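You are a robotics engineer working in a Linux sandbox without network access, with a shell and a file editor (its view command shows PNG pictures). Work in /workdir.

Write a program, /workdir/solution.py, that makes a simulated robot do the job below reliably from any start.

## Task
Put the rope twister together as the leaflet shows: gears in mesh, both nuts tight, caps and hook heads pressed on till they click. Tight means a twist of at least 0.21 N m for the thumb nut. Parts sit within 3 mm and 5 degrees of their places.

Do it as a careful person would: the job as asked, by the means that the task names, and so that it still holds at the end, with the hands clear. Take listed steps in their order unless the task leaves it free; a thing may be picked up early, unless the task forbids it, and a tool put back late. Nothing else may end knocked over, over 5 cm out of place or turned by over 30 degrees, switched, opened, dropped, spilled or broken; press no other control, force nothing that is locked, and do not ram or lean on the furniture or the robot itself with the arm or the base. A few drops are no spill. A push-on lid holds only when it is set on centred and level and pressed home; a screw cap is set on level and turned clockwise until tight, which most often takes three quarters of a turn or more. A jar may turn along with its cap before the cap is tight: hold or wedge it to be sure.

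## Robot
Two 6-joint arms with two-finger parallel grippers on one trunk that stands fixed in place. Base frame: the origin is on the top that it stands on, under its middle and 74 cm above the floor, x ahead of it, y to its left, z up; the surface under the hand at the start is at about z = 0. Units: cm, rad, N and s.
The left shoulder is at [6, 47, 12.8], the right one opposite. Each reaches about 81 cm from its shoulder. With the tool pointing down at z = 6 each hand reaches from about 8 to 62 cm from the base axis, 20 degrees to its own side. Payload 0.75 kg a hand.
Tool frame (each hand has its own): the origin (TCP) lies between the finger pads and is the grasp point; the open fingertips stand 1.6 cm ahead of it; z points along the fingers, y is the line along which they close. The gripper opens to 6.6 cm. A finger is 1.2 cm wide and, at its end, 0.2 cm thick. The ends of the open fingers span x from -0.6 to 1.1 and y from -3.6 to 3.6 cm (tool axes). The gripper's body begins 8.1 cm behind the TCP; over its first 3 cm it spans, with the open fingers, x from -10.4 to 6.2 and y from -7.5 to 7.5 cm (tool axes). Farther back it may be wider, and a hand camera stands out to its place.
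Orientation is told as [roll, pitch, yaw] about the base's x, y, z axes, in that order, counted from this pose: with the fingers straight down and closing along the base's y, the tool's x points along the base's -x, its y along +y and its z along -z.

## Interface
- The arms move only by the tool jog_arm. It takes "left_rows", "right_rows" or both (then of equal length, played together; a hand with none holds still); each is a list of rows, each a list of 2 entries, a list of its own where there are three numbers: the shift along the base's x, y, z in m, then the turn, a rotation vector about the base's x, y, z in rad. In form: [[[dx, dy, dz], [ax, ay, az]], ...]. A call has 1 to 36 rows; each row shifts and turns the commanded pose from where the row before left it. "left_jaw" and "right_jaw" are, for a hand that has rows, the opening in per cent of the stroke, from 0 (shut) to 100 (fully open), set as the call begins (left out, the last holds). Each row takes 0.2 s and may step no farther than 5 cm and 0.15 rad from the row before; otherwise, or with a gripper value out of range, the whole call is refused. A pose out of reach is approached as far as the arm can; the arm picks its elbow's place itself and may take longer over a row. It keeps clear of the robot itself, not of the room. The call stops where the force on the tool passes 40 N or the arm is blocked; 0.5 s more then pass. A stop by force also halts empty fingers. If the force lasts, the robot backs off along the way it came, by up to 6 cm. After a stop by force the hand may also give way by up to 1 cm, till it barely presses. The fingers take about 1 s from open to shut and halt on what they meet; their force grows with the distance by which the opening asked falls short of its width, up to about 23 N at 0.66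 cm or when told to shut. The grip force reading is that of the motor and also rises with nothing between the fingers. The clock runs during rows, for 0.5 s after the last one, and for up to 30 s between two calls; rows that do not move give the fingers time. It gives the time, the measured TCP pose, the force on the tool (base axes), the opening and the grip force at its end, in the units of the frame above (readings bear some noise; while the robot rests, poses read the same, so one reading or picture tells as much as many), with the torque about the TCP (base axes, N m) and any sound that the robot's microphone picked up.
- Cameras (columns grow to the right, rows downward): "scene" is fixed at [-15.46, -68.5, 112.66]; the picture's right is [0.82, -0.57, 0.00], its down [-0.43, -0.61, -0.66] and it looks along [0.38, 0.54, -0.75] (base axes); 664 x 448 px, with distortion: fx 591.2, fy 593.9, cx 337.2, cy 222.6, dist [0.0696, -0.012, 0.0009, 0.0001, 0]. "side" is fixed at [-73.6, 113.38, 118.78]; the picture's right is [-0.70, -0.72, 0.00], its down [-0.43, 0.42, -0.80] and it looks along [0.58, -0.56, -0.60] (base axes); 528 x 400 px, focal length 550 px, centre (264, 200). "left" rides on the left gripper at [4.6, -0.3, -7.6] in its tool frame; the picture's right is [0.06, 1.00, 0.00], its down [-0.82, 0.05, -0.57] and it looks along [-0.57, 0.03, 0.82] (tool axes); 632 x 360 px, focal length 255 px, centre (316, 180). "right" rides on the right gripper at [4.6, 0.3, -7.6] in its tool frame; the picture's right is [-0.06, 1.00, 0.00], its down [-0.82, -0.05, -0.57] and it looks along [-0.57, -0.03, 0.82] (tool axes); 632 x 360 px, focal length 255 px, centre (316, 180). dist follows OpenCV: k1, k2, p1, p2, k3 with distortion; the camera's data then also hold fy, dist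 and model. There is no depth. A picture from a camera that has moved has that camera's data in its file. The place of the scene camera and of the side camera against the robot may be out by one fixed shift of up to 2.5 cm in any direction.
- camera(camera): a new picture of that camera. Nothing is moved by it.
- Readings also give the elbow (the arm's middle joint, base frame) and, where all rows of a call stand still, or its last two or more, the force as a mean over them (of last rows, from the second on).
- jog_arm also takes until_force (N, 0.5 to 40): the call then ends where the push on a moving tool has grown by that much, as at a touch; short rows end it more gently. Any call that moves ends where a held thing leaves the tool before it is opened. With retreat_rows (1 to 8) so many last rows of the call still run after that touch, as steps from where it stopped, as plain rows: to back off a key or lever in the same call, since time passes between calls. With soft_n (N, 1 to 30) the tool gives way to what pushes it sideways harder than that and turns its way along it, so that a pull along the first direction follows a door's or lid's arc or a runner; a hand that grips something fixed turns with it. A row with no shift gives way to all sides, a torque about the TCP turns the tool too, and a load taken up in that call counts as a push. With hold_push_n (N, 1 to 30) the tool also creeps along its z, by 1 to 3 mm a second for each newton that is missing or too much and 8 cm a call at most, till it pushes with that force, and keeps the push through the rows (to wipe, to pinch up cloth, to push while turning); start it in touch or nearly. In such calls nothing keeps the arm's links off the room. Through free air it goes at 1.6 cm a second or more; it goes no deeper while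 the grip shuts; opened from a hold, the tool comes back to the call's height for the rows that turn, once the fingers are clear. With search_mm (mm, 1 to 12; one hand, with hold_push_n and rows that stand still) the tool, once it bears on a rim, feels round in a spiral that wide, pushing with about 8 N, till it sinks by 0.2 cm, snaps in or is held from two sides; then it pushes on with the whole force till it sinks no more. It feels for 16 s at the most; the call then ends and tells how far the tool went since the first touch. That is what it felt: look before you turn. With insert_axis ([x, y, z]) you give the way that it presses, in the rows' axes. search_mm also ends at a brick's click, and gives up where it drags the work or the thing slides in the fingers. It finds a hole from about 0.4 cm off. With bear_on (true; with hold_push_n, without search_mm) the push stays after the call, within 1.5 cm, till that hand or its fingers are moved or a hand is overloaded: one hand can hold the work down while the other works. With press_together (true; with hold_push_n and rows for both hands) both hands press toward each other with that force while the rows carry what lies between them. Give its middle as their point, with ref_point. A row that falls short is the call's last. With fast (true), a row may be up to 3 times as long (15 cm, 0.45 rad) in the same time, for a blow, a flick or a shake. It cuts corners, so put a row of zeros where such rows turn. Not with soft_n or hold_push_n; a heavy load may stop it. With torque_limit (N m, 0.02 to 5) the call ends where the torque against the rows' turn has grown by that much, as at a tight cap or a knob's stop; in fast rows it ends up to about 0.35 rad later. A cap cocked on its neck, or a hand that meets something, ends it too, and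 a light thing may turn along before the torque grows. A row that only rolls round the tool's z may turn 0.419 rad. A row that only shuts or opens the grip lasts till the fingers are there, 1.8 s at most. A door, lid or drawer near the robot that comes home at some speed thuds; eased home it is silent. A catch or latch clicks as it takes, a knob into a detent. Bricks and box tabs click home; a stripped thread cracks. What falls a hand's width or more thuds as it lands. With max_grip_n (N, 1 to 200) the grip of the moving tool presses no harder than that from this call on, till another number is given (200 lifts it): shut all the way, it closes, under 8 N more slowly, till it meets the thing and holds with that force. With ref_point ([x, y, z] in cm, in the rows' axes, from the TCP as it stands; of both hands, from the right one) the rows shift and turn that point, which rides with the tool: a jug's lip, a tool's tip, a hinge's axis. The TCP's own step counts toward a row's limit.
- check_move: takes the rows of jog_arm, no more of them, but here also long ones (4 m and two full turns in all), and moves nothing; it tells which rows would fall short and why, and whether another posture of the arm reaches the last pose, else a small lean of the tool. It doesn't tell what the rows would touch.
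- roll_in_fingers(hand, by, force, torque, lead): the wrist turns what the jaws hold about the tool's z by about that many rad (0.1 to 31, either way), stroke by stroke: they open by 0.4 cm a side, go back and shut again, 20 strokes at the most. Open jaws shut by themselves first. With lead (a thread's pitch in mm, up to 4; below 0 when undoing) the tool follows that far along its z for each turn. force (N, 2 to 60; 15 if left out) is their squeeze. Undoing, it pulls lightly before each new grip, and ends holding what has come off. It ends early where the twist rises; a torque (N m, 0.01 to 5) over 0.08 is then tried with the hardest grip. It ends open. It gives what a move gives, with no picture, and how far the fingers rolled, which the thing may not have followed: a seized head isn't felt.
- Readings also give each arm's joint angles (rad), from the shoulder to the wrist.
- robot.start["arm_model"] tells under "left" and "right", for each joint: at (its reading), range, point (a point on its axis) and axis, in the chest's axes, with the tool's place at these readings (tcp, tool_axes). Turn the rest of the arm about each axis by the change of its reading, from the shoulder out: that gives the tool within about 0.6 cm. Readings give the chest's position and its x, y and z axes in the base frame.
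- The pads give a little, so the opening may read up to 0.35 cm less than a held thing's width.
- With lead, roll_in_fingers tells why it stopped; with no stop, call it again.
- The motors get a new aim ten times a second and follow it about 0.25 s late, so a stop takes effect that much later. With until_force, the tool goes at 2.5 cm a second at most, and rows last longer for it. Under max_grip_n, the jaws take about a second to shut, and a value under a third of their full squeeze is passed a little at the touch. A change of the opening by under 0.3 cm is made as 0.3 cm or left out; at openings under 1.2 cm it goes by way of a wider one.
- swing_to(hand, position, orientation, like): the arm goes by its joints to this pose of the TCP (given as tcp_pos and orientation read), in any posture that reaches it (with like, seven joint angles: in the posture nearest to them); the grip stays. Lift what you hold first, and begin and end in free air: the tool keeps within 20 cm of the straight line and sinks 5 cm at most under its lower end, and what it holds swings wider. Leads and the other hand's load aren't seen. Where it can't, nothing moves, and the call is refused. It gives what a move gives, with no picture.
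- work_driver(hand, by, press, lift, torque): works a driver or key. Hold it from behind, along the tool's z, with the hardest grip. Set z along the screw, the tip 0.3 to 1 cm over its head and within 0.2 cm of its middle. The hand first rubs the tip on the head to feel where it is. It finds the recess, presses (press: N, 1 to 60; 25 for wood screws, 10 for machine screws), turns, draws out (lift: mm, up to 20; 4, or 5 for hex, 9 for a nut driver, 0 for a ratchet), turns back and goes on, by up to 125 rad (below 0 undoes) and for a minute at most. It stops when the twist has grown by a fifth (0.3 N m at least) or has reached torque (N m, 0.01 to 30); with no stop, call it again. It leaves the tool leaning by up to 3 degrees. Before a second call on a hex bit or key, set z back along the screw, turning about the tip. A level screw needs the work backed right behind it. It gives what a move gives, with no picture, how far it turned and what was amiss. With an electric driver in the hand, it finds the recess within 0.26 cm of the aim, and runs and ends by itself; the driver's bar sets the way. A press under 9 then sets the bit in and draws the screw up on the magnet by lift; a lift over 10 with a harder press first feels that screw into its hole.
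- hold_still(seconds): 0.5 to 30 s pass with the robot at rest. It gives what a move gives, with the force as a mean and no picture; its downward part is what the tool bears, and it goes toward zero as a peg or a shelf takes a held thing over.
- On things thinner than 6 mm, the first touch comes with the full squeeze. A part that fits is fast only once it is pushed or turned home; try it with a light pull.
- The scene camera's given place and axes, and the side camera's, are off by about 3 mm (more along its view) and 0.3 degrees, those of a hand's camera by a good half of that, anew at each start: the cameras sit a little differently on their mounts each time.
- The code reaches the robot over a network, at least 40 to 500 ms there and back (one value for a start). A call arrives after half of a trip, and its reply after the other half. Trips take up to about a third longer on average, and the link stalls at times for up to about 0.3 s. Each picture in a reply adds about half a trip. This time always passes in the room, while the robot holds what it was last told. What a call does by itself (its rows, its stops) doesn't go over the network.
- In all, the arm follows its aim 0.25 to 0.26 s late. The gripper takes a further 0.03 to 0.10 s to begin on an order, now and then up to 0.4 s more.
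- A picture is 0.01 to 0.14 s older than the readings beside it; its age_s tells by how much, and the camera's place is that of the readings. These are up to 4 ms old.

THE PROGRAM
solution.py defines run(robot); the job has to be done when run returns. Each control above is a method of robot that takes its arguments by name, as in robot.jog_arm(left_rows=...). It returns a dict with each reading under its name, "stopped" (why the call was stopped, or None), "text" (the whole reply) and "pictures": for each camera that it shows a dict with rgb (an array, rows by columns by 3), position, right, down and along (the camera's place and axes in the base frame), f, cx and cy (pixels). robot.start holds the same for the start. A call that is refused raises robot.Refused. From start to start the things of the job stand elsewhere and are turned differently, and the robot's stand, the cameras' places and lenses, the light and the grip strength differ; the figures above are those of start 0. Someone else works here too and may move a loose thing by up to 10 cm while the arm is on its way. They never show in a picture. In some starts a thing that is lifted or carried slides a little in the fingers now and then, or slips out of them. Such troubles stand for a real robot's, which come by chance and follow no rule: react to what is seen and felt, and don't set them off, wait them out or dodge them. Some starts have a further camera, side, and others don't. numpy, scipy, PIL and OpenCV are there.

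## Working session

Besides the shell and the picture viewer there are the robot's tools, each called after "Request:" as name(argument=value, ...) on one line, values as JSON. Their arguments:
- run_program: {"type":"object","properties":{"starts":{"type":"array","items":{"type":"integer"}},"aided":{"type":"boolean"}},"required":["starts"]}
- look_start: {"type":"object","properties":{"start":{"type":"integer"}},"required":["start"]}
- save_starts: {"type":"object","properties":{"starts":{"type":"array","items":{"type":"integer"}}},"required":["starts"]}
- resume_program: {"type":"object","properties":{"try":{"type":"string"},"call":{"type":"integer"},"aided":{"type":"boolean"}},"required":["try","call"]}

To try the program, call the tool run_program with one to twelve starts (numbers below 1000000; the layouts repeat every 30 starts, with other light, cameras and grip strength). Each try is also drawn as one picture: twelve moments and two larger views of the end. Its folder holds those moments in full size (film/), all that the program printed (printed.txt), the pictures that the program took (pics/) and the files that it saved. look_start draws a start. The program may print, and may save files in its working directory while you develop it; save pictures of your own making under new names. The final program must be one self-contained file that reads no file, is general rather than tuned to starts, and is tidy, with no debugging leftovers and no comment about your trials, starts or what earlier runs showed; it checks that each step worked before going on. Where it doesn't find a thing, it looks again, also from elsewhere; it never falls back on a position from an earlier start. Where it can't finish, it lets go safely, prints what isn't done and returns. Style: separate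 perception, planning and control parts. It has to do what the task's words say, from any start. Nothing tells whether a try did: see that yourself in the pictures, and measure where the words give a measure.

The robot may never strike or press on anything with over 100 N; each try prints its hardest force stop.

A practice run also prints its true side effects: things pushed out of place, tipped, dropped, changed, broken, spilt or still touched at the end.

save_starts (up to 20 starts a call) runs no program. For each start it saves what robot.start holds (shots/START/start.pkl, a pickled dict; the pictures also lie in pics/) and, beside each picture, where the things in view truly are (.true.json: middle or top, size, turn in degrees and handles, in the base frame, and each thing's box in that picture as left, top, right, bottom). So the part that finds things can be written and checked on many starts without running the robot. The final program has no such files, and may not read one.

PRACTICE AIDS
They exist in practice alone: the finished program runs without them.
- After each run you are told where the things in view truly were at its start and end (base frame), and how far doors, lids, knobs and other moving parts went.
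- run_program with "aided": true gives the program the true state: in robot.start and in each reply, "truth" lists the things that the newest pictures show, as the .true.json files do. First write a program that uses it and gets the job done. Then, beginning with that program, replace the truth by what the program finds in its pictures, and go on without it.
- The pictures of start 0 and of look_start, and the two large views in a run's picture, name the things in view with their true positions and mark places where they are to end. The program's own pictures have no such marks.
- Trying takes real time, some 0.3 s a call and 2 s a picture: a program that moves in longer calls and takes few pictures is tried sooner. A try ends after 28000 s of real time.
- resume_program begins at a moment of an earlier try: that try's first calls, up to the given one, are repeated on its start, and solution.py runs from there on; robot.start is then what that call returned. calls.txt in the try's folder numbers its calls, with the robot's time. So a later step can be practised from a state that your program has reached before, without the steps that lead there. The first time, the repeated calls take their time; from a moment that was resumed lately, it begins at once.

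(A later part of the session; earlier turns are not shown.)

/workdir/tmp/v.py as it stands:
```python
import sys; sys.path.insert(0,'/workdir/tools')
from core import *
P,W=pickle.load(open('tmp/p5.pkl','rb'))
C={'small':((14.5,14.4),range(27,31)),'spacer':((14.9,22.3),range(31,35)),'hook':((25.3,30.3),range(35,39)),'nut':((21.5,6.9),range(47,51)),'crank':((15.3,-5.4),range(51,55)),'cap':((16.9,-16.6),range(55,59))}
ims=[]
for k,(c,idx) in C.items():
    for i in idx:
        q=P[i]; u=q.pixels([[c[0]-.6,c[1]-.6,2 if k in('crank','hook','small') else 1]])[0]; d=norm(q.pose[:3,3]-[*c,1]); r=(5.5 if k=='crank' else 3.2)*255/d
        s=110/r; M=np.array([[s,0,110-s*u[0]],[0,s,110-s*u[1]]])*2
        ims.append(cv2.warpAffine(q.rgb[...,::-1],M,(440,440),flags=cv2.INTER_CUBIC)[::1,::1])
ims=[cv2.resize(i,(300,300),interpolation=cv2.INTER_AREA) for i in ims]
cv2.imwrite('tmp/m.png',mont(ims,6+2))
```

```bash
cd /workdir && ls runs/042_start258 | head -30 && wc -l runs/042_start258/printed.txt && cat tools/tracing.py && cat tools/rec.sh && cat tools/v.py
```

```text
calls.txt
ck
events.pkl
film
film.png
log.txt
moves.pkl
pics
pics.pkl
printed.txt
solution.py
0 runs/042_start258/printed.txt
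from harness import *
import functools
TN={'spacer':'plate spacer'}
def fmt(T): return '[%.2f %.2f %.2f] yaw %.0f tilt %.1f'%(*T[:3,3],np.degrees(yaw_of(T)),np.degrees(tilt_of(T)))
def mm(e): return '(%s|%s)'%(' '.join('%.1f'%(10*v) for v in e[:3]),' '.join('%.0f'%(1e3*v) for v in e[3:]))
def route_note(S,arm,route,room):
    J=[arm.joints]+[arm.calibration.solve(t) for t in route]
    if any(j is None for j in J): return S('  route unreachable')
    P=hand_points(round(arm.opening,1)); c=[min(room.at(apply(arm.calibration.tool(a+k*(b-a)),P)).min() for k in np.linspace(0,1,10)) for a,b in zip(J,J[1:])]
    if min(c)<0.3: S('  route clearance',np.round(c,1))
def instrument(R):
    def truth(kind,T):
        c=[t for t in (R.truth or []) if t['name']==TN.get(kind.name,kind.name)]
        if not c: return ''
        t=min(c,key=lambda t:norm(np.array(t['centre'][:2])-T[:2,3])); return 'TRUE %s yaw %s tilt %s'%(t['centre'],t.get('yaw'),t.get('tilt'))
    def wrap_(owner,name,after=None,before=None):
        f=owner[name] if isinstance(owner,dict) else getattr(owner,name)
        @functools.wraps(f)
        def g(*a,**k):
            b=before(*a,**k) if before else None
            r=f(*a,**k)
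            if after: after(r,b,*a,**k)
            return r
        if isinstance(owner,dict): owner[name]=g
        else: setattr(owner,name,g)
    G=vars(core); S=R.say; R.events=[]; R.sup=R.sup2=R.peek=0
    def ev(tag,**k): R.events.append(dict(tag=tag,n=R.n,truth=R.truth,**k))
    def tinit(s,*a): Exception.__init__(s,*a); S('!! TROUBLE',*a)
    Trouble.__init__=tinit
    wrap_(G,'search_near',after=lambda r,b,*a,**k:setattr(R,'sup',r[0].support if r else 0))
    wrap_(G,'find_again',before=lambda t,*a:t.pose,after=lambda r,b,t,p,*a:(S('  again',r,'%.2f'%R.sup,fmt(t.pose),mm(difference(t.pose,b)),truth(t.kind,t.pose)),ev('again',kind=t.kind.name,pose=t.pose,ok=r)))
    wrap_(G,'pinched',after=lambda r,b,t,tool,p:(S('  pinched',mm(difference(r,t.pose))),ev('pinched',kind=t.kind.name,pose=r,before=t.pose,tool=tool)))
    wrap_(Load,'__init__',after=lambda r,b,s,*a:S('  load %.0f'%s.amount,s.pose[:3,3].round(2),'bias',mm(difference(s.look,s.pose))))
    wrap_(Load,'fit',after=lambda r,b,s,*a:setattr(R,'sup',r[0]))
    wrap_(Load,'follow',before=lambda s,p:s.pose,after=lambda r,b,s,p:(S('  follow',r,'%.2f'%(R.sup/s.amount),mm(difference(s.pose,b)),fmt(p.pose@inverse(s.mount)@s.pose),truth(s.kind,p.pose@inverse(s.mount)@s.pose)),ev('follow',kind=s.kind.name,pose=p.pose@inverse(s.mount)@s.pose,ok=r)))
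    wrap_(Bench,'sight_base',before=lambda s,c,p,*a:p.pose,after=lambda r,b,s,c,p,*a:r and S('  sight',p.hand[0],mm(difference(p.pose,b))))
    wrap_(Bench,'take_stock',after=lambda r,b,s,*a:S('STOCK missing',{k.name:n for k,n in s.missing().items() if n},'leaflet',s.leaflet is not None and s.leaflet[:2,3],' '.join('%s%s'%(t.kind.name[:2],t.xy.round().astype(int)) for t in s.loose)))
    wrap_(Handler,'pick',before=lambda s,g:S('PICK',g.thing.kind.name,g.arm.hand,fmt(g.thing.pose),'lean %.2f wt %.2f op %.1f cost %.1f'%(tilt_of(-g.hold),tilt_of(-g.tool),g.opening-g.thing.kind.width,g.cost),'' if g.spot is None else 'spot '+fmt(g.spot)))
    wrap_(Handler,'set_down',before=lambda s,a,spot:S('SETDOWN',fmt(spot)))
    wrap_(Assembler,'line_up',after=lambda r,b,s,seat,t,f:S('  lined',f,mm(difference(s.fitter.held,raised(r,seat.entry-seat.home+.5)))) or setattr(R,'target',r))
    wrap_(Assembler,'lower',after=lambda r,b,s,seat:S('LOWER',seat.kind.name,r,'h %.2f'%(s.height()-seat.rest),mm(difference(s.fitter.held,R.target))))
    wrap_(Assembler,'press',after=lambda r,b,s:S('PRESS',r,s.fitter.reply['left_force']))
    wrap_(G,'loop_yaw',after=lambda r,b,p,h:S('  wire %.0f'%np.degrees(r),truth(HOOK,h)))
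    def rolled(r,b,s,*a,**k):
        S('  roll J6 %.2f twist %.2f op %.2f'%(s.joints[5],s.twist,s.opening),'lag %.0f'%(1e3*(s.command[5]-s.joints[5])))
        if getattr(R,'peek',0) and (r or abs(a[1])<.1): R.camera(camera='scene'); S('    ',truth(NUT,s.tool))
    wrap_(Arm,'roll',after=rolled)
    wrap_(Assembler,'tighten',after=lambda r,b,s:S('TIGHTEN',r))
    wrap_(G,'fit_pose',after=lambda r,b,*a,**k:setattr(R,'sup2',max(getattr(R,'sup2',0),r[0].support)))
    wrap_(G,'fit_pose',after=lambda r,b,k,pics,g,spread,*a,**kw:len(pics)>1 and spread[3]<.1 and S('  down',k.name,'%.2f'%r[0].support))
    wrap_(G,'find_on_pin',before=lambda *a:setattr(R,'sup2',0))
    wrap_(Arm,'run_in',after=lambda r,b,s,g:S('   miss',mm(difference(s.tool,g)),'%.2f'%s.calibration.stretch(g)))
    wrap_(Arm,'descend',after=lambda r,b,s,g:S('   descended',mm(difference(s.tool,g)),'%.2f'%s.calibration.stretch(g)))
    wrap_(Assembler,'inspect',after=lambda r,b,s,seat:(S('INSPECT',seat.kind.name,'none' if r[0] is None else 'h %.2f tilt %.1f'%(r[0][2,3]-BASE_TOP-seat.home,np.degrees(tilt_of(r[0]))),'%.2f'%R.sup2,truth(seat.kind,seat_pose(seat,s.bench))),ev('inspect',kind=seat.kind.name,pose=r[0],base=s.bench.base,seat=SEATS.index(seat))))
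    wrap_(StraySearch,'find',after=lambda r,b,s,k,*a:S('  find',k.name,'%.1f %.2f'%(r.evidence,r.sureness),fmt(r.thing.pose),truth(k,r.thing.pose)))
    wrap_(Handler,'confirm',before=lambda s,t:S('CONFIRM',t.kind.name,t.xy.round(1)))
    wrap_(G,'plan_route',after=lambda r,b,arm,goal,room:route_note(S,arm,r,room))
    wrap_(Handler,'examine',before=lambda s,xy,host=None:s.bench.missing() and S('EXAMINE',xy.round(1),host and host.kind.name))
    wrap_(Handler,'search',before=lambda s:(checkpoint(s,R,'search'),S('SEARCH')),after=lambda r,b,s:S('SEARCHED missing',[k.name for k in s.bench.missing()],'strays',[(t.kind.name,fmt(t.pose)) for t in s.bench.loose if not t.stands],'outdated',s.outdated))
    wrap_(Bench,'strange_spots',after=lambda r,b,s:S('  strange',' '.join('%s%s'%(xy.round().astype(int),'*'*int(s.backdrop[TableMap.cells(xy)])) for xy in r[:8])))
    wrap_(G,'shows_on_pin',after=lambda r,b,k,*a:S('  on pin',k.name,r))
    wrap_(Assembler,'fill',after=lambda r,b,s,seat:checkpoint(s,R,'filled %d %s'%(len(s.bench.fitted),seat.kind.name)))
    wrap_(Assembler,'prepare',after=lambda r,b,s:checkpoint(s,R,'prepared'))
def sabotage(R,count):
    start=int(os.getcwd().split('start')[-1]); rng=np.random.default_rng(start); S=R.say
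    plan={SEATS[i]:rng.choice(['over','over','tipped','carry']) for i in rng.choice(len(core.SEATS),count,replace=False)}
    S('SABOTAGE',[(SEATS.index(k),str(v)) for k,v in plan.items()]); aim=Assembler.aim
    def aim2(a,seat,former=None):
        target=aim(a,seat,former); how=former is None and plan.pop(seat,None); arm=a.fitter
        if how=='over':
            goal=upright(*polar(rng.uniform(.2,2.5),rng.uniform(0,7)),seat.entry-seat.home+rng.uniform(1,3.6))@target@inverse(arm.load.pose)
            a.move(arm,raised(goal,1)); arm.run_in(goal); arm.grip(arm.opening+.5)
        elif how:
            arm.rise(rng.uniform(2,4)); d=polar(10,bearing(arm.tool[:2,3],(24,24))+rng.normal(0,.5))
            with suppress(Trouble):
                if how=='tipped': arm.travel([arm.tool@nudge(np.r_[0,0,0,0,rng.choice([-.6,.6]),0])])
            arm.play(arm.paced([arm.solve(pulled_in(arm,upright(*d,3)@arm.tool))],4.0),arm.opening+.5)
        if how:
            arm.rise(3); arm.grip(0); R.camera(camera='scene'); S('DROP',how,seat.kind.name,[(t['centre'],t.get('tilt')) for t in R.truth or [] if t['name']==TN.get(seat.kind.name,seat.kind.name)])
        return target
    Assembler.aim=aim2
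def traced(resume=None,peek=0,upto=None,drops=0,mid=0):
    def go(robot):
        def main(R):
            instrument(R); R.peek=peek
            if upto: core.SEATS=SEATS[:upto]
            if drops: sabotage(R,drops)
            if mid: midroute(R,mid)
            if resume:
                a=undump('/workdir/runs/%s/ck/%d.pkl'%resume,R)
                Assembler.__init__=lambda s,robot:s.__dict__.update(a.__dict__)
                Assembler.prepare=lambda s:None
            try: core.run(R)
            finally: pickle.dump(R.events,open('events.pkl','wb'))
        guarded(main,robot,resume[1] if resume else 0)
    return go
def midroute(R,count,pool=19):
    """Opens the fingers somewhere on the way in `count` of the loaded travels."""
    start=int(os.getcwd().split('start')[-1]); rng=np.random.default_rng(start); S=R.say
    chosen=set(rng.choice(pool,count,replace=False).tolist()); S('SABOTAGE travels',sorted(chosen)); travel=Arm.travel; n=[0]
    def travel2(arm,goals,pace=4.0,opening=None):
        if arm.load: n[0]+=1
        if not arm.load or n[0]-1 not in chosen: return travel(arm,goals,pace,opening)
        path=arm.paced([arm.solve(g) for g in goals],pace); k=max(1,int(rng.uniform(.15,1.0)*(len(path)-2)))
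        arm.play(path[:k]); arm.play(path[k:k+2],arm.opening+.6); kind=arm.load.kind
        arm.rise(1.5); arm.grip(0); R.camera(camera='scene')
        S('DROP',arm.hand,'%d/%d'%(k,len(path)),kind.name,[(t['centre'],t.get('tilt')) for t in R.truth or [] if t['name']==TN.get(kind.name,kind.name)])
        raise Trouble('dropped')
    Arm.travel=travel2
#!/bin/bash
# recovery digest: rec.sh RUNDIR
grep -E '!!|DROP|SEARCHED|CONFIRM|EXAMINE|  find|LOWER.*False|route |force|REFUSED|Traceback|Error|PICK.*tilt [1-9][0-9]' /workdir/runs/$1/log.txt | grep -v 'torque' | sed 's/ yaw [-0-9.]*//g; s/TROUBLE //; s/outdated False//' | cut -c1-${2:-150}
import sys; sys.path.insert(0,'/workdir/tools')
from harness import *
def grid(items,out,cols=2,s=1):
    ims=[]
    for run,n in items:
        r=recorded(run)[n]; im=cv2.imread(r['file']); cv2.putText(im,'%s %d'%(run,n),(5,15),0,.5,(0,0,255),1); ims.append(cv2.resize(im,None,fx=s,fy=s,interpolation=cv2.INTER_CUBIC))
    while len(ims)%cols: ims.append(ims[0]*0)
    cv2.imwrite(out,np.vstack([np.hstack(ims[i:i+cols]) for i in range(0,len(ims),cols)]))
if __name__=='__main__':
    it=[]
    for a in sys.argv[1:]:
        run,ns=a.split(':'); it+=[(run,int(n)) for n in ns.split(',')]
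    grid(it,'/tmp/v.png')
```

```bash
cd /workdir && sed -n 1020,1200p runs/042_start258/log.txt | cut -c1-190
```

```text
  sight r (0.0 0.0 0.0|0 0 0)
# 695 t1496 jog_ r 7 [16.17 -2.02  0.25] {'right_jaw': 100.0} -> [26.29, -7.64, 24.41] F [-3.0, -7.7, -4.8] op 6.6  
  sight r (-0.0 0.0 0.0|-0 -0 -0)
# 697 t1498 jog_ r 5 [ 7.44  1.31 -1.34] {'right_jaw': 100.0} -> [33.84, -6.07, 23.54] F [-0.8, 0.1, 3.8] op 6.6  
  sight r (-0.0 -0.0 -0.0|-0 -0 0)
# 699 t1501 jog_ r 6 [ 9.46 -7.14  0.75] {'right_jaw': 100.0} -> [43.28, -13.46, 23.95] F [-6.6, -5.5, -4.1] op 6.6  
  sight r (0.0 0.0 -0.0|-0 0 -0)
# 701 t1507 jog_ r 23 [ 1.51 -5.1  -3.98] {'right_jaw': 100.0} -> [44.8, -18.26, 19.87] F [-8.5, -6.0, -4.3] op 6.6  
  sight r (0.0 -0.0 0.0|0 0 -0)
# 703 t1509 jog_ r 5 [ 0.94  6.76 -2.54] {'right_jaw': 100.0} -> [46.07, -11.4, 17.8] F [1.5, 1.9, 4.0] op 6.6  
  sight r (-0.0 -0.0 -0.0|-0 0 -0)
# 705 t1512 jog_ r 7 [-15.35  -2.64   3.17] {'right_jaw': 100.0} -> [30.65, -14.09, 19.32] F [-0.1, 0.4, -4.3] op 6.6  
  sight r (0.0 -0.0 0.0|0 -0 0)
# 707 t1515 jog_ r 8 [ -0.21 -20.83   0.23]  -> [30.57, -34.77, 20.72] F [6.2, 3.1, 3.3] op 6.6  
# 708 t1517 jog_ l 7 [  3.42 -15.71  -1.01] {'left_jaw': 100.0} -> [30.73, 25.45, 20.97] F [-4.1, 4.9, -3.1] op 6.58  
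  sight l (0.0 -0.0 -0.0|0 0 0)
# 710 t1523 jog_ l 23 [ 9.07 -8.83  1.03] {'left_jaw': 100.0} -> [39.85, 16.5, 22.05] F [-4.2, 3.2, -1.1] op 6.58  
  sight l (0.0 -0.0 0.0|-0 -0 -0)
# 712 t1526 jog_ l 7 [-16.27   2.03   1.56] {'left_jaw': 100.0} -> [24.17, 18.08, 23.19] F [3.7, -6.0, 2.1] op 6.58  
  sight l (0.0 0.0 0.0|0 0 -0)
# 714 t1528 jog_ l 6 [-3.42 10.6  -2.24] {'left_jaw': 100.0} -> [20.52, 28.73, 21.4] F [3.7, -5.4, 2.1] op 6.58  
# 716 t1532 jog_ l 12 [ 9.6  24.31  2.16] {'left_jaw': 100.0} -> [30.23, 53.18, 23.41] F [1.8, 0.2, -1.9] op 6.58  
# 718 t1534 jog_ l 6 [12.59 -3.61  0.12] {'left_jaw': 100.0} -> [42.2, 49.87, 24.04] F [-7.4, 0.2, -2.3] op 6.58  
  sight l (-0.0 -0.0 0.0|0 -0 0)
# 720 t1540 jog_ l 23 [-6.98 -4.32 -0.91] {'left_jaw': 100.0} -> [35.49, 45.45, 22.86] F [-8.0, 1.2, -4.8] op 6.58  
  sight l (0.0 -0.0 -0.0|0 -0 -0)
# 722 t1544 jog_ l 10 [-15.6  -16.52   0.05] {'left_jaw': 100.0} -> [20.37, 28.64, 22.84] F [4.1, -5.8, 2.1] op 6.58  
  sight l (-0.0 0.0 0.0|0 0 -0)
# 724 t1547 jog_ l 7 [14.69 -0.59 -3.66] {'left_jaw': 100.0} -> [34.68, 28.35, 19.58] F [-0.6, -1.7, 3.1] op 6.58  
  sight l (0.0 0.0 0.0|-0 -0 0)
STOCK missing {} leaflet [52.5  11.75] th[20 17] ax[47 22] ax[23  9] ho[39 -7] ho[22 31] ho[14  7]
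CONFIRM thumb nut [19.9 16.8]
# 726 t1561 jog_ l 8 [-16.2   -5.99  -5.11] {'left_jaw': 100.0} -> [18.7, 22.2, 14.41] F [0.6, -0.1, 2.1] op 6.58  
  sight l (-0.0 -0.0 -0.0|0 0 0)
# 728 t1566 jog_ l 21 [-0.7  -5.85  0.23] {'left_jaw': 100.0} -> [17.93, 16.65, 14.41] F [0.6, 2.4, 1.1] op 6.58  
  sight l (0.0 -0.0 0.0|0 0 0)
# 730 t1574 jog_ l 32 [ 7.82  6.86 -1.82] {'left_jaw': 100.0} -> [25.58, 23.35, 12.86] F [-1.3, -0.2, 0.2] op 6.58  
  sight l (0.0 -0.0 0.0|0 -0 -0)
# 732 t1580 jog_ l 22 [-14.36  -0.86  -2.74] {'left_jaw': 100.0} -> [11.51, 22.42, 9.65] F [-1.7, -6.5, -0.3] op 6.58  
  sight l (-0.0 -0.0 0.0|0 -1 0)
# 734 t1587 jog_ l 27 [9.71 1.43 2.98] {'left_jaw': 100.0} -> [20.82, 23.94, 12.52] F [3.1, -5.0, 0.3] op 6.58  
  sight l (0.0 -0.1 0.0|-0 -0 -0)
  find thumb nut 12.9 0.65 [20.97 17.23 1.60] yaw -72 tilt 91.1 
  strange [56 54] [17 52]* [ 46 -28]* [17 43]* [ 32 -28]* [15 40]*
# 736 t1604 jog_ l 24 [10.85 -7.06  3.79] {'left_jaw': 100.0} -> [31.6, 16.91, 16.47] F [-6.8, 5.6, -2.8] op 6.58  
  sight l (-0.0 -0.0 -0.0|-0 -0 0)
# 738 t1610 jog_ l 21 [ 0.8  -5.8   0.22] {'left_jaw': 100.0} -> [32.55, 11.11, 16.61] F [-2.3, 3.9, -0.2] op 6.58  
  sight l (-0.0 0.0 0.0|-0 -0 0)
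# 740 t1618 jog_ l 32 [ 6.15  8.77 -1.87] {'left_jaw': 100.0} -> [38.57, 19.78, 14.98] F [-5.6, 3.3, -1.0] op 6.58  
  sight l (0.0 0.0 -0.0|0 -0 -0)
# 742 t1623 jog_ l 21 [-14.17  -4.26  -2.87] {'left_jaw': 100.0} -> [24.75, 15.6, 11.39] F [2.3, -8.4, 0.1] op 6.58  
  sight l (0.0 0.0 0.0|0 -0 0)
# 744 t1630 jog_ l 27 [9.71 3.78 3.2 ] {'left_jaw': 100.0} -> [33.95, 19.37, 14.04] F [0.1, -1.6, -4.0] op 6.58  
  sight l (0.0 0.0 0.0|-0 -0 0)
SEARCHED missing [] strays [('thumb nut', '[20.97 17.23 1.60] yaw -72 tilt 91.1')] outdated False
PICK thumb nut left [20.97 17.23 1.60] yaw -72 tilt 91.1 lean 1.05 wt 0.61 op 1.6 cost 2.8 spot [22.00 17.00 0.00] yaw 73 tilt 0.0
# 746 t1634 jog_ l 11 [-13.91  -2.13  -4.76] {'left_jaw': 67.42} -> [20.36, 17.43, 10.54] F [-1.6, 7.2, 0.0] op 4.49  
  sight l (0.0 0.0 0.0|-0 -0 0)
  again True 0.69 [20.97 17.22 1.58] yaw -73 tilt 91.3 (0.0 -0.1 -0.2|1 -2 -11) 
# 748 t1637 jog_ l 10 [ 0.06  0.15 -4.75]  -> [20.47, 17.22, 6.25] F [0.4, -0.8, 2.9] op 4.49  
   miss (0.0 -1.4 -4.3|16 -0 -0) 0.66
  sight l (0.0 0.0 0.1|-0 -0 0)
  again True 0.66 [21.00 17.28 1.43] yaw -75 tilt 91.2 (0.2 0.6 -1.5|-0 1 -30) 
# 750 t1641 jog_ l 11 [0.   0.25 0.26]  -> [20.34, 17.58, 6.49] F [0.1, -1.6, 2.8] op 4.49  
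   miss (-1.4 1.0 -0.2|3 -1 0) 0.65
# 751 t1644 jog_ l 11 [ 0.14 -0.1   0.02]  -> [20.58, 17.53, 6.55] F [0.9, -2.1, 2.6] op 4.49  
   miss (1.1 0.5 0.5|-0 3 -6) 0.65
# 752 t1646 jog_ l 7 [ 0.02  0.04 -3.81]  -> [20.61, 17.41, 3.01] F [-3.7, -1.0, 14.2] op 4.37  
# 753 t1647 jog_ l 1 [ 0.    0.   -0.27]  -> [20.61, 17.38, 2.99] F [-5.6, -0.1, 20.3] op 4.32  
   descended (0.8 -0.4 2.5|-6 -12 -5) 0.64
  down thumb nut 0.66
!! TROUBLE the fingers did not get round the thumb nut
# 755 t1649 jog_ l 3 [0.03 0.04 0.46]  -> [20.61, 17.39, 2.99] F [-3.1, -3.7, 13.3] op 4.37  
# 756 t1650 jog_ l 3 [0.   0.01 0.01]  -> [20.61, 17.4, 3.0] F [-3.3, -3.2, 13.4] op 4.39  
# 757 t1651 jog_ l 1 [0. 0. 0.] {'left_jaw': 79.39} -> [20.51, 17.68, 3.1] F [-6.5, 2.2, 16.8] op 4.99  
# 758 t1653 jog_ l 6 [-0.15 -0.34  6.72]  -> [20.4, 17.72, 8.23] F [0.6, 0.8, -5.5] op 5.2  
== checkpoint 758 search real 2047 cpu 334
SEARCH
# 759 t1659 jog_ l 25 [ 7.   23.93 12.84]  -> [27.7, 41.07, 22.05] F [6.7, -2.3, 1.6] op 5.2  
# 760 t1663 jog_ r 15 [-25.32  25.58   2.9 ] {'right_jaw': 100.0} -> [5.3, -9.57, 23.73] F [-0.1, -4.6, -2.2] op 6.6  
  sight r (0.0 -0.0 0.0|0 -0 0)
# 762 t1666 jog_ r 7 [15.99 -1.59  0.15] {'right_jaw': 100.0} -> [21.01, -11.3, 24.0] F [-2.0, -6.7, -5.2] op 6.6  
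# 764 t1668 jog_ r 5 [ 7.61  1.17 -1.51] {'right_jaw': 100.0} -> [28.46, -9.68, 22.97] F [0.3, 0.6, 3.2] op 6.6  
  sight r (-0.0 -0.0 0.0|0 -0 0)
# 766 t1670 jog_ r 6 [ 9.33 -6.85  0.76] {'right_jaw': 100.0} -> [37.76, -16.6, 22.99] F [-5.1, -5.2, -4.3] op 6.6  
# 768 t1676 jog_ r 23 [ 1.55 -5.14 -4.02] {'right_jaw': 100.0} -> [39.35, -21.83, 19.0] F [-7.2, -4.1, -4.2] op 6.6  
  sight r (0.0 0.0 0.0|0 -0 -0)
# 770 t1678 jog_ r 5 [ 0.77  6.38 -2.15] {'right_jaw': 100.0} -> [40.31, -15.43, 17.29] F [1.9, 0.7, 3.5] op 6.6  
  sight r (0.0 -0.0 0.0|0 -0 0)
# 772 t1681 jog_ r 7 [-15.03  -2.48   3.93] {'right_jaw': 100.0} -> [25.61, -18.0, 19.96] F [0.1, -0.2, -4.3] op 6.6  
  sight r (-0.0 -0.0 0.0|0 0 -0)
# 774 t1684 jog_ r 7 [  4.74 -16.93   0.23]  -> [30.2, -34.61, 20.89] F [5.8, 3.9, 3.0] op 6.6  
# 775 t1686 jog_ l 8 [ -1.07 -18.21  -1.  ] {'left_jaw': 100.0} -> [26.37, 23.33, 21.12] F [-4.3, 5.1, -3.0] op 6.6  
  sight l (0.0 -0.0 -0.0|0 0 -0)
# 777 t1692 jog_ l 23 [  8.97 -10.14   1.03] {'left_jaw': 100.0} -> [35.06, 13.01, 21.82] F [-5.8, 6.2, -3.0] op 6.6  
  sight l (0.0 -0.0 -0.0|-0 -0 -0)
# 779 t1695 jog_ l 7 [-16.6    1.76   2.06] {'left_jaw': 100.0} -> [19.09, 14.42, 23.58] F [3.8, -7.3, 2.1] op 6.6  
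  sight l (-0.0 0.0 0.0|0 0 0)
# 781 t1698 jog_ l 6 [-5.8   8.75 -2.21] {'left_jaw': 100.0} -> [13.16, 22.93, 21.72] F [2.5, -5.2, 0.7] op 6.6  
# 783 t1702 jog_ l 13 [12.32 25.82  2.23] {'left_jaw': 100.0} -> [25.7, 48.99, 24.23] F [5.4, 0.0, 3.4] op 6.6  
  sight l (0.0 0.1 -0.0|-0 0 0)
# 785 t1704 jog_ l 6 [12.02 -2.53  0.11] {'left_jaw': 100.0} -> [36.76, 46.64, 24.13] F [-5.9, 0.9, -4.3] op 6.6  
  sight l (-0.0 -0.0 -0.0|0 -0 0)
# 787 t1710 jog_ l 24 [-7.59 -3.84 -0.89] {'left_jaw': 100.0} -> [29.5, 42.85, 23.69] F [-5.3, 2.0, -3.6] op 6.6  
  sight l (0.0 0.0 -0.0|0 -0 0)
# 789 t1714 jog_ l 11 [-14.58 -16.57  -0.01] {'left_jaw': 100.0} -> [15.15, 25.99, 23.31] F [2.4, -4.8, 1.2] op 6.6  
  sight l (-0.0 0.0 -0.0|0 0 -0)
# 791 t1717 jog_ l 8 [15.09  0.54 -3.66] {'left_jaw': 100.0} -> [30.28, 26.43, 19.41] F [5.3, -5.0, 2.0] op 6.6  
  sight l (0.0 -0.0 0.0|-0 -0 0)
STOCK missing {'thumb nut': 1} leaflet [52.5  11.75] ax[47 22] ax[23  9] ho[22 31] ho[14  7] ho[39 -7]
  strange [20 17] [16 42]* [ 32 -28]* [17 52]* [18 47]* [11 36]*
EXAMINE [20. 17.] None
# 793 t1730 jog_ l 7 [-11.68  -3.92  -4.97] {'left_jaw': 100.0} -> [18.72, 22.57, 15.26] F [0.7, -0.7, 2.6] op 6.6  
  sight l (-0.0 -0.0 -0.0|0 0 -0)
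# 795 t1736 jog_ l 21 [-0.66 -5.84  0.22] {'left_jaw': 100.0} -> [18.0, 17.16, 15.18] F [0.4, 0.2, 1.7] op 6.6  
  sight l (0.0 0.0 0.0|-0 0 0)
# 797 t1743 jog_ l 32 [ 7.83  6.42 -1.92] {'left_jaw': 100.0} -> [25.72, 23.37, 13.39] F [-1.0, 0.5, 1.3] op 6.6  
  sight l (-0.0 -0.0 0.0|0 -0 -0)
# 799 t1749 jog_ l 22 [-14.32  -0.8   -2.83] {'left_jaw': 100.0} -> [11.45, 22.59, 10.3] F [-2.3, -6.4, -0.1] op 6.6  
  sight l (-0.1 -0.0 0.0|0 -0 0)
# 801 t1756 jog_ l 27 [9.59 1.5  2.95] {'left_jaw': 100.0} -> [20.9, 24.17, 13.16] F [3.4, -5.5, 1.7] op 6.6  
  sight l (0.0 -0.0 0.0|0 0 -0)
  find thumb nut 12.0 0.63 [20.99 17.20 1.58] yaw -49 tilt 90.9 
# 803 t1774 jog_ l 24 [11.06 -7.23  3.78] {'left_jaw': 100.0} -> [31.75, 16.94, 17.01] F [-4.9, 6.6, -3.6] op 6.6  
  sight l (0.0 -0.0 -0.0|-0 0 0)
# 805 t1779 jog_ l 21 [ 0.96 -5.98  0.17] {'left_jaw': 100.0} -> [33.1, 10.97, 17.01] F [-2.0, 2.1, 0.4] op 6.6  
  sight l (-0.0 0.0 0.0|-0 -0 0)
# 807 t1787 jog_ l 32 [ 6.03  8.9  -2.4 ] {'left_jaw': 100.0} -> [39.08, 19.86, 14.89] F [-1.0, 0.3, 1.7] op 6.6  
  sight l (-0.0 0.0 -0.0|0 0 -0)
# 809 t1792 jog_ l 21 [-14.16  -4.27  -2.88] {'left_jaw': 100.0} -> [25.0, 15.7, 11.26] F [2.6, -8.4, -1.1] op 6.6  
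  sight l (-0.0 -0.0 0.0|-0 0 0)
# 811 t1799 jog_ l 26 [9.71 3.79 3.2 ] {'left_jaw': 100.0} -> [34.35, 19.53, 13.69] F [0.7, -1.8, -4.6] op 6.6  
  sight l (0.0 0.0 0.0|-0 -0 0)
SEARCHED missing [] strays [('thumb nut', '[20.99 17.20 1.58] yaw -49 tilt 90.9')] outdated False
PICK thumb nut left [20.99 17.20 1.58] yaw -49 tilt 90.9 lean 1.05 wt 0.63 op 1.6 cost 3.2 spot [22.00 17.00 0.00] yaw -35 tilt 0.0
# 813 t1803 jog_ l 9 [-14.2   -1.89  -4.93] {'left_jaw': 67.42} -> [20.49, 17.4, 10.62] F [0.8, -0.5, 2.7] op 4.51  
  sight l (0.0 0.0 -0.0|0 0 0)
  again True 0.89 [21.04 17.19 1.47] yaw -52 tilt 90.8 (0.5 -0.1 -1.1|-0 1 -46) 
# 815 t1806 jog_ l 10 [-0.35  0.02 -4.77]  -> [20.07, 17.6, 5.9] F [-0.6, -1.4, 3.5] op 4.51  
   miss (-1.0 -0.5 -4.9|7 7 -9) 0.47
  sight l (0.1 0.0 0.0|0 -0 1)
  again True 0.66 [21.08 17.12 1.22] yaw -46 tilt 91.0 (0.4 -0.6 -2.5|-3 -4 96) 
# 817 t1810 jog_ l 12 [ 0.19 -0.23  0.29]  -> [20.32, 17.24, 6.1] F [-0.5, -1.5, 3.7] op 4.51  
   miss (0.6 -1.2 -1.0|1 -4 4) 0.49
# 818 t1812 jog_ l 6 [-0.04 -0.03 -3.43]  -> [20.23, 17.1, 3.0] F [-4.3, 3.0, 13.1] op 4.53  
# 819 t1812 jog_ l 1 [-0.   -0.   -0.32]  -> [20.22, 17.07, 3.01] F [-10.5, 6.2, 25.7] op 4.55  
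   descended (-0.3 -1.7 3.2|0 -11 -6) 0.47
  sight l (0.1 0.1 -0.0|0 0 1)
  down thumb nut 0.61
# 821 t1814 jog_ l 1 [0. 0. 0.] {'left_jaw': 0.0} -> [20.14, 17.2, 2.9] F [0.5, -0.4, 0.9] op 4.12 stopped in row 1 (left hand): the force on the tool passed its limit at 53 N (the readings 
!! TROUBLE the fingers did not close on the thumb nut
# 822 t1815 jog_ l 3 [0. 0. 0.]  -> [20.14, 17.24, 2.91] F [1.1, -0.1, 0.5] op 4.14  stops so far: 1, the hardest at 53 N
# 823 t1817 jog_ l 3 [0. 0. 0.]  -> [20.13, 17.24, 2.91] F [1.6, 0.1, 0.9] op 4.16  stops so far: 1, the hardest at 53 N
# 824 t1818 jog_ l 1 [0. 0. 0.] {'left_jaw': 75.91} -> [20.18, 16.97, 3.07] F [1.6, -5.8, 3.4] op 4.97  stops so far: 1, the hardest at 53 N
# 825 t1820 jog_ l 6 [ 0.12 -0.31  5.92]  -> [20.18, 17.15, 8.07] F [0.6, -0.3, -5.4] op 5.06  stops so far: 1, the hardest at 53 N
== checkpoint 825 search real 2185 cpu 365
SEARCH
# 826 t1825 jog_ l 23 [ 7.23 24.52 12.88]  -> [27.58, 41.2, 21.1] F [1.0, -1.7, -4.7] op 5.06  stops so far: 1, the hardest at 53 N
# 827 t1830 jog_ r 17 [-19.05  25.3    2.89] {'right_jaw': 100.0} -> [10.97, -9.82, 23.88] F [-1.0, -6.2, -4.5] op 6.6  stops so far: 1, the hardest at 53 N
  sight r (0.0 0.0 -0.0|0 0 0)
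# 829 t1832 jog_ r 7 [16.32 -1.71 -0.02] {'right_jaw': 100.0} -> [27.12, -11.54, 23.81] F [-4.3, -6.7, -4.2] op 6.6  stops so far: 1, the hardest at 53 N
# 831 t1835 jog_ r 5 [ 7.12  1.49 -1.3 ] {'right_jaw': 100.0} -> [34.43, -9.85, 22.91] F [0.5, 1.1, 4.3] op 6.6  stops so far: 1, the hardest at 53 N
  sight r (-0.0 -0.0 0.0|0 -0 0)
# 833 t1837 jog_ r 6 [ 9.72 -7.14  0.75] {'right_jaw': 100.0} -> [43.98, -17.04, 23.25] F [-6.5, -4.8, -3.3] op 6.6  stops so far: 1, the hardest at 53 N
  sight r (0.0 0.0 -0.0|0 0 -0)
# 835 t1843 jog_ r 23 [ 0.92 -4.9  -4.02] {'right_jaw': 100.0} -> [44.88, -21.84, 19.09] F [-8.5, -5.2, -3.5] op 6.6  stops so far: 1, the hardest at 53 N
  sight r (0.0 0.0 -0.0|-0 -0 0)
# 837 t1845 jog_ r 5 [ 0.47  6.56 -2.15] {'right_jaw': 100.0} -> [45.49, -15.36, 17.46] F [0.7, 0.7, 4.4] op 6.6  stops so far: 1, the hardest at 53 N
  sight r (-0.0 -0.0 0.0|0 -0 -0)
# 839 t1848 jog_ r 7 [-14.88  -2.95   3.93] {'right_jaw': 100.0} -> [30.75, -17.97, 19.74] F [0.5, -0.2, -4.1] op 6.6  stops so far: 1, the hardest at 53 N
  sight r (0.0 -0.0 0.0|-0 0 -0)
# 841 t1851 jog_ r 7 [ -0.57 -16.69   0.25]  -> [30.08, -34.58, 21.35] F [6.1, 2.5, 3.8] op 6.6  stops so far: 1, the hardest at 53 N
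# 842 t1854 jog_ l 8 [  4.57 -20.31  -0.97] {'left_jaw': 100.0} -> [31.78, 21.4, 20.62] F [-5.6, 6.3, -2.8] op 6.55  stops so far: 1, the hardest at 53 N
  sight l (0.0 -0.0 -0.0|0 0 -0)
# 844 t1859 jog_ l 23 [ 9.02 -9.32  1.03] {'left_jaw': 100.0} -> [40.8, 11.92, 21.28] F [-5.7, 5.8, -2.5] op 6.55  stops so far: 1, the hardest at 53 N
  sight l (-0.0 0.0 0.0|-0 -0 0)
# 846 t1862 jog_ l 7 [-16.77   2.29   2.08] {'left_jaw': 100.0} -> [24.64, 13.82, 22.95] F [4.0, -6.5, 3.6] op 6.55  stops so far: 1, the hardest at 53 N
  sight l (-0.0 0.0 0.0|0 0 -0)
# 848 t1865 jog_ l 6 [-3.47 10.32 -2.23] {'left_jaw': 100.0} -> [20.96, 23.74, 21.17] F [4.0, -6.8, 1.9] op 6.55  stops so far: 1, the hardest at 53 N
# 850 t1868 jog_ l 11 [11.09 23.76  2.22] {'left_jaw': 100.0} -> [32.12, 48.04, 23.59] F [7.2, -0.2, 3.3] op 6.55  stops so far: 1, the hardest at 53 N
  sight l (0.0 0.0 -0.0|-0 0 0)
```

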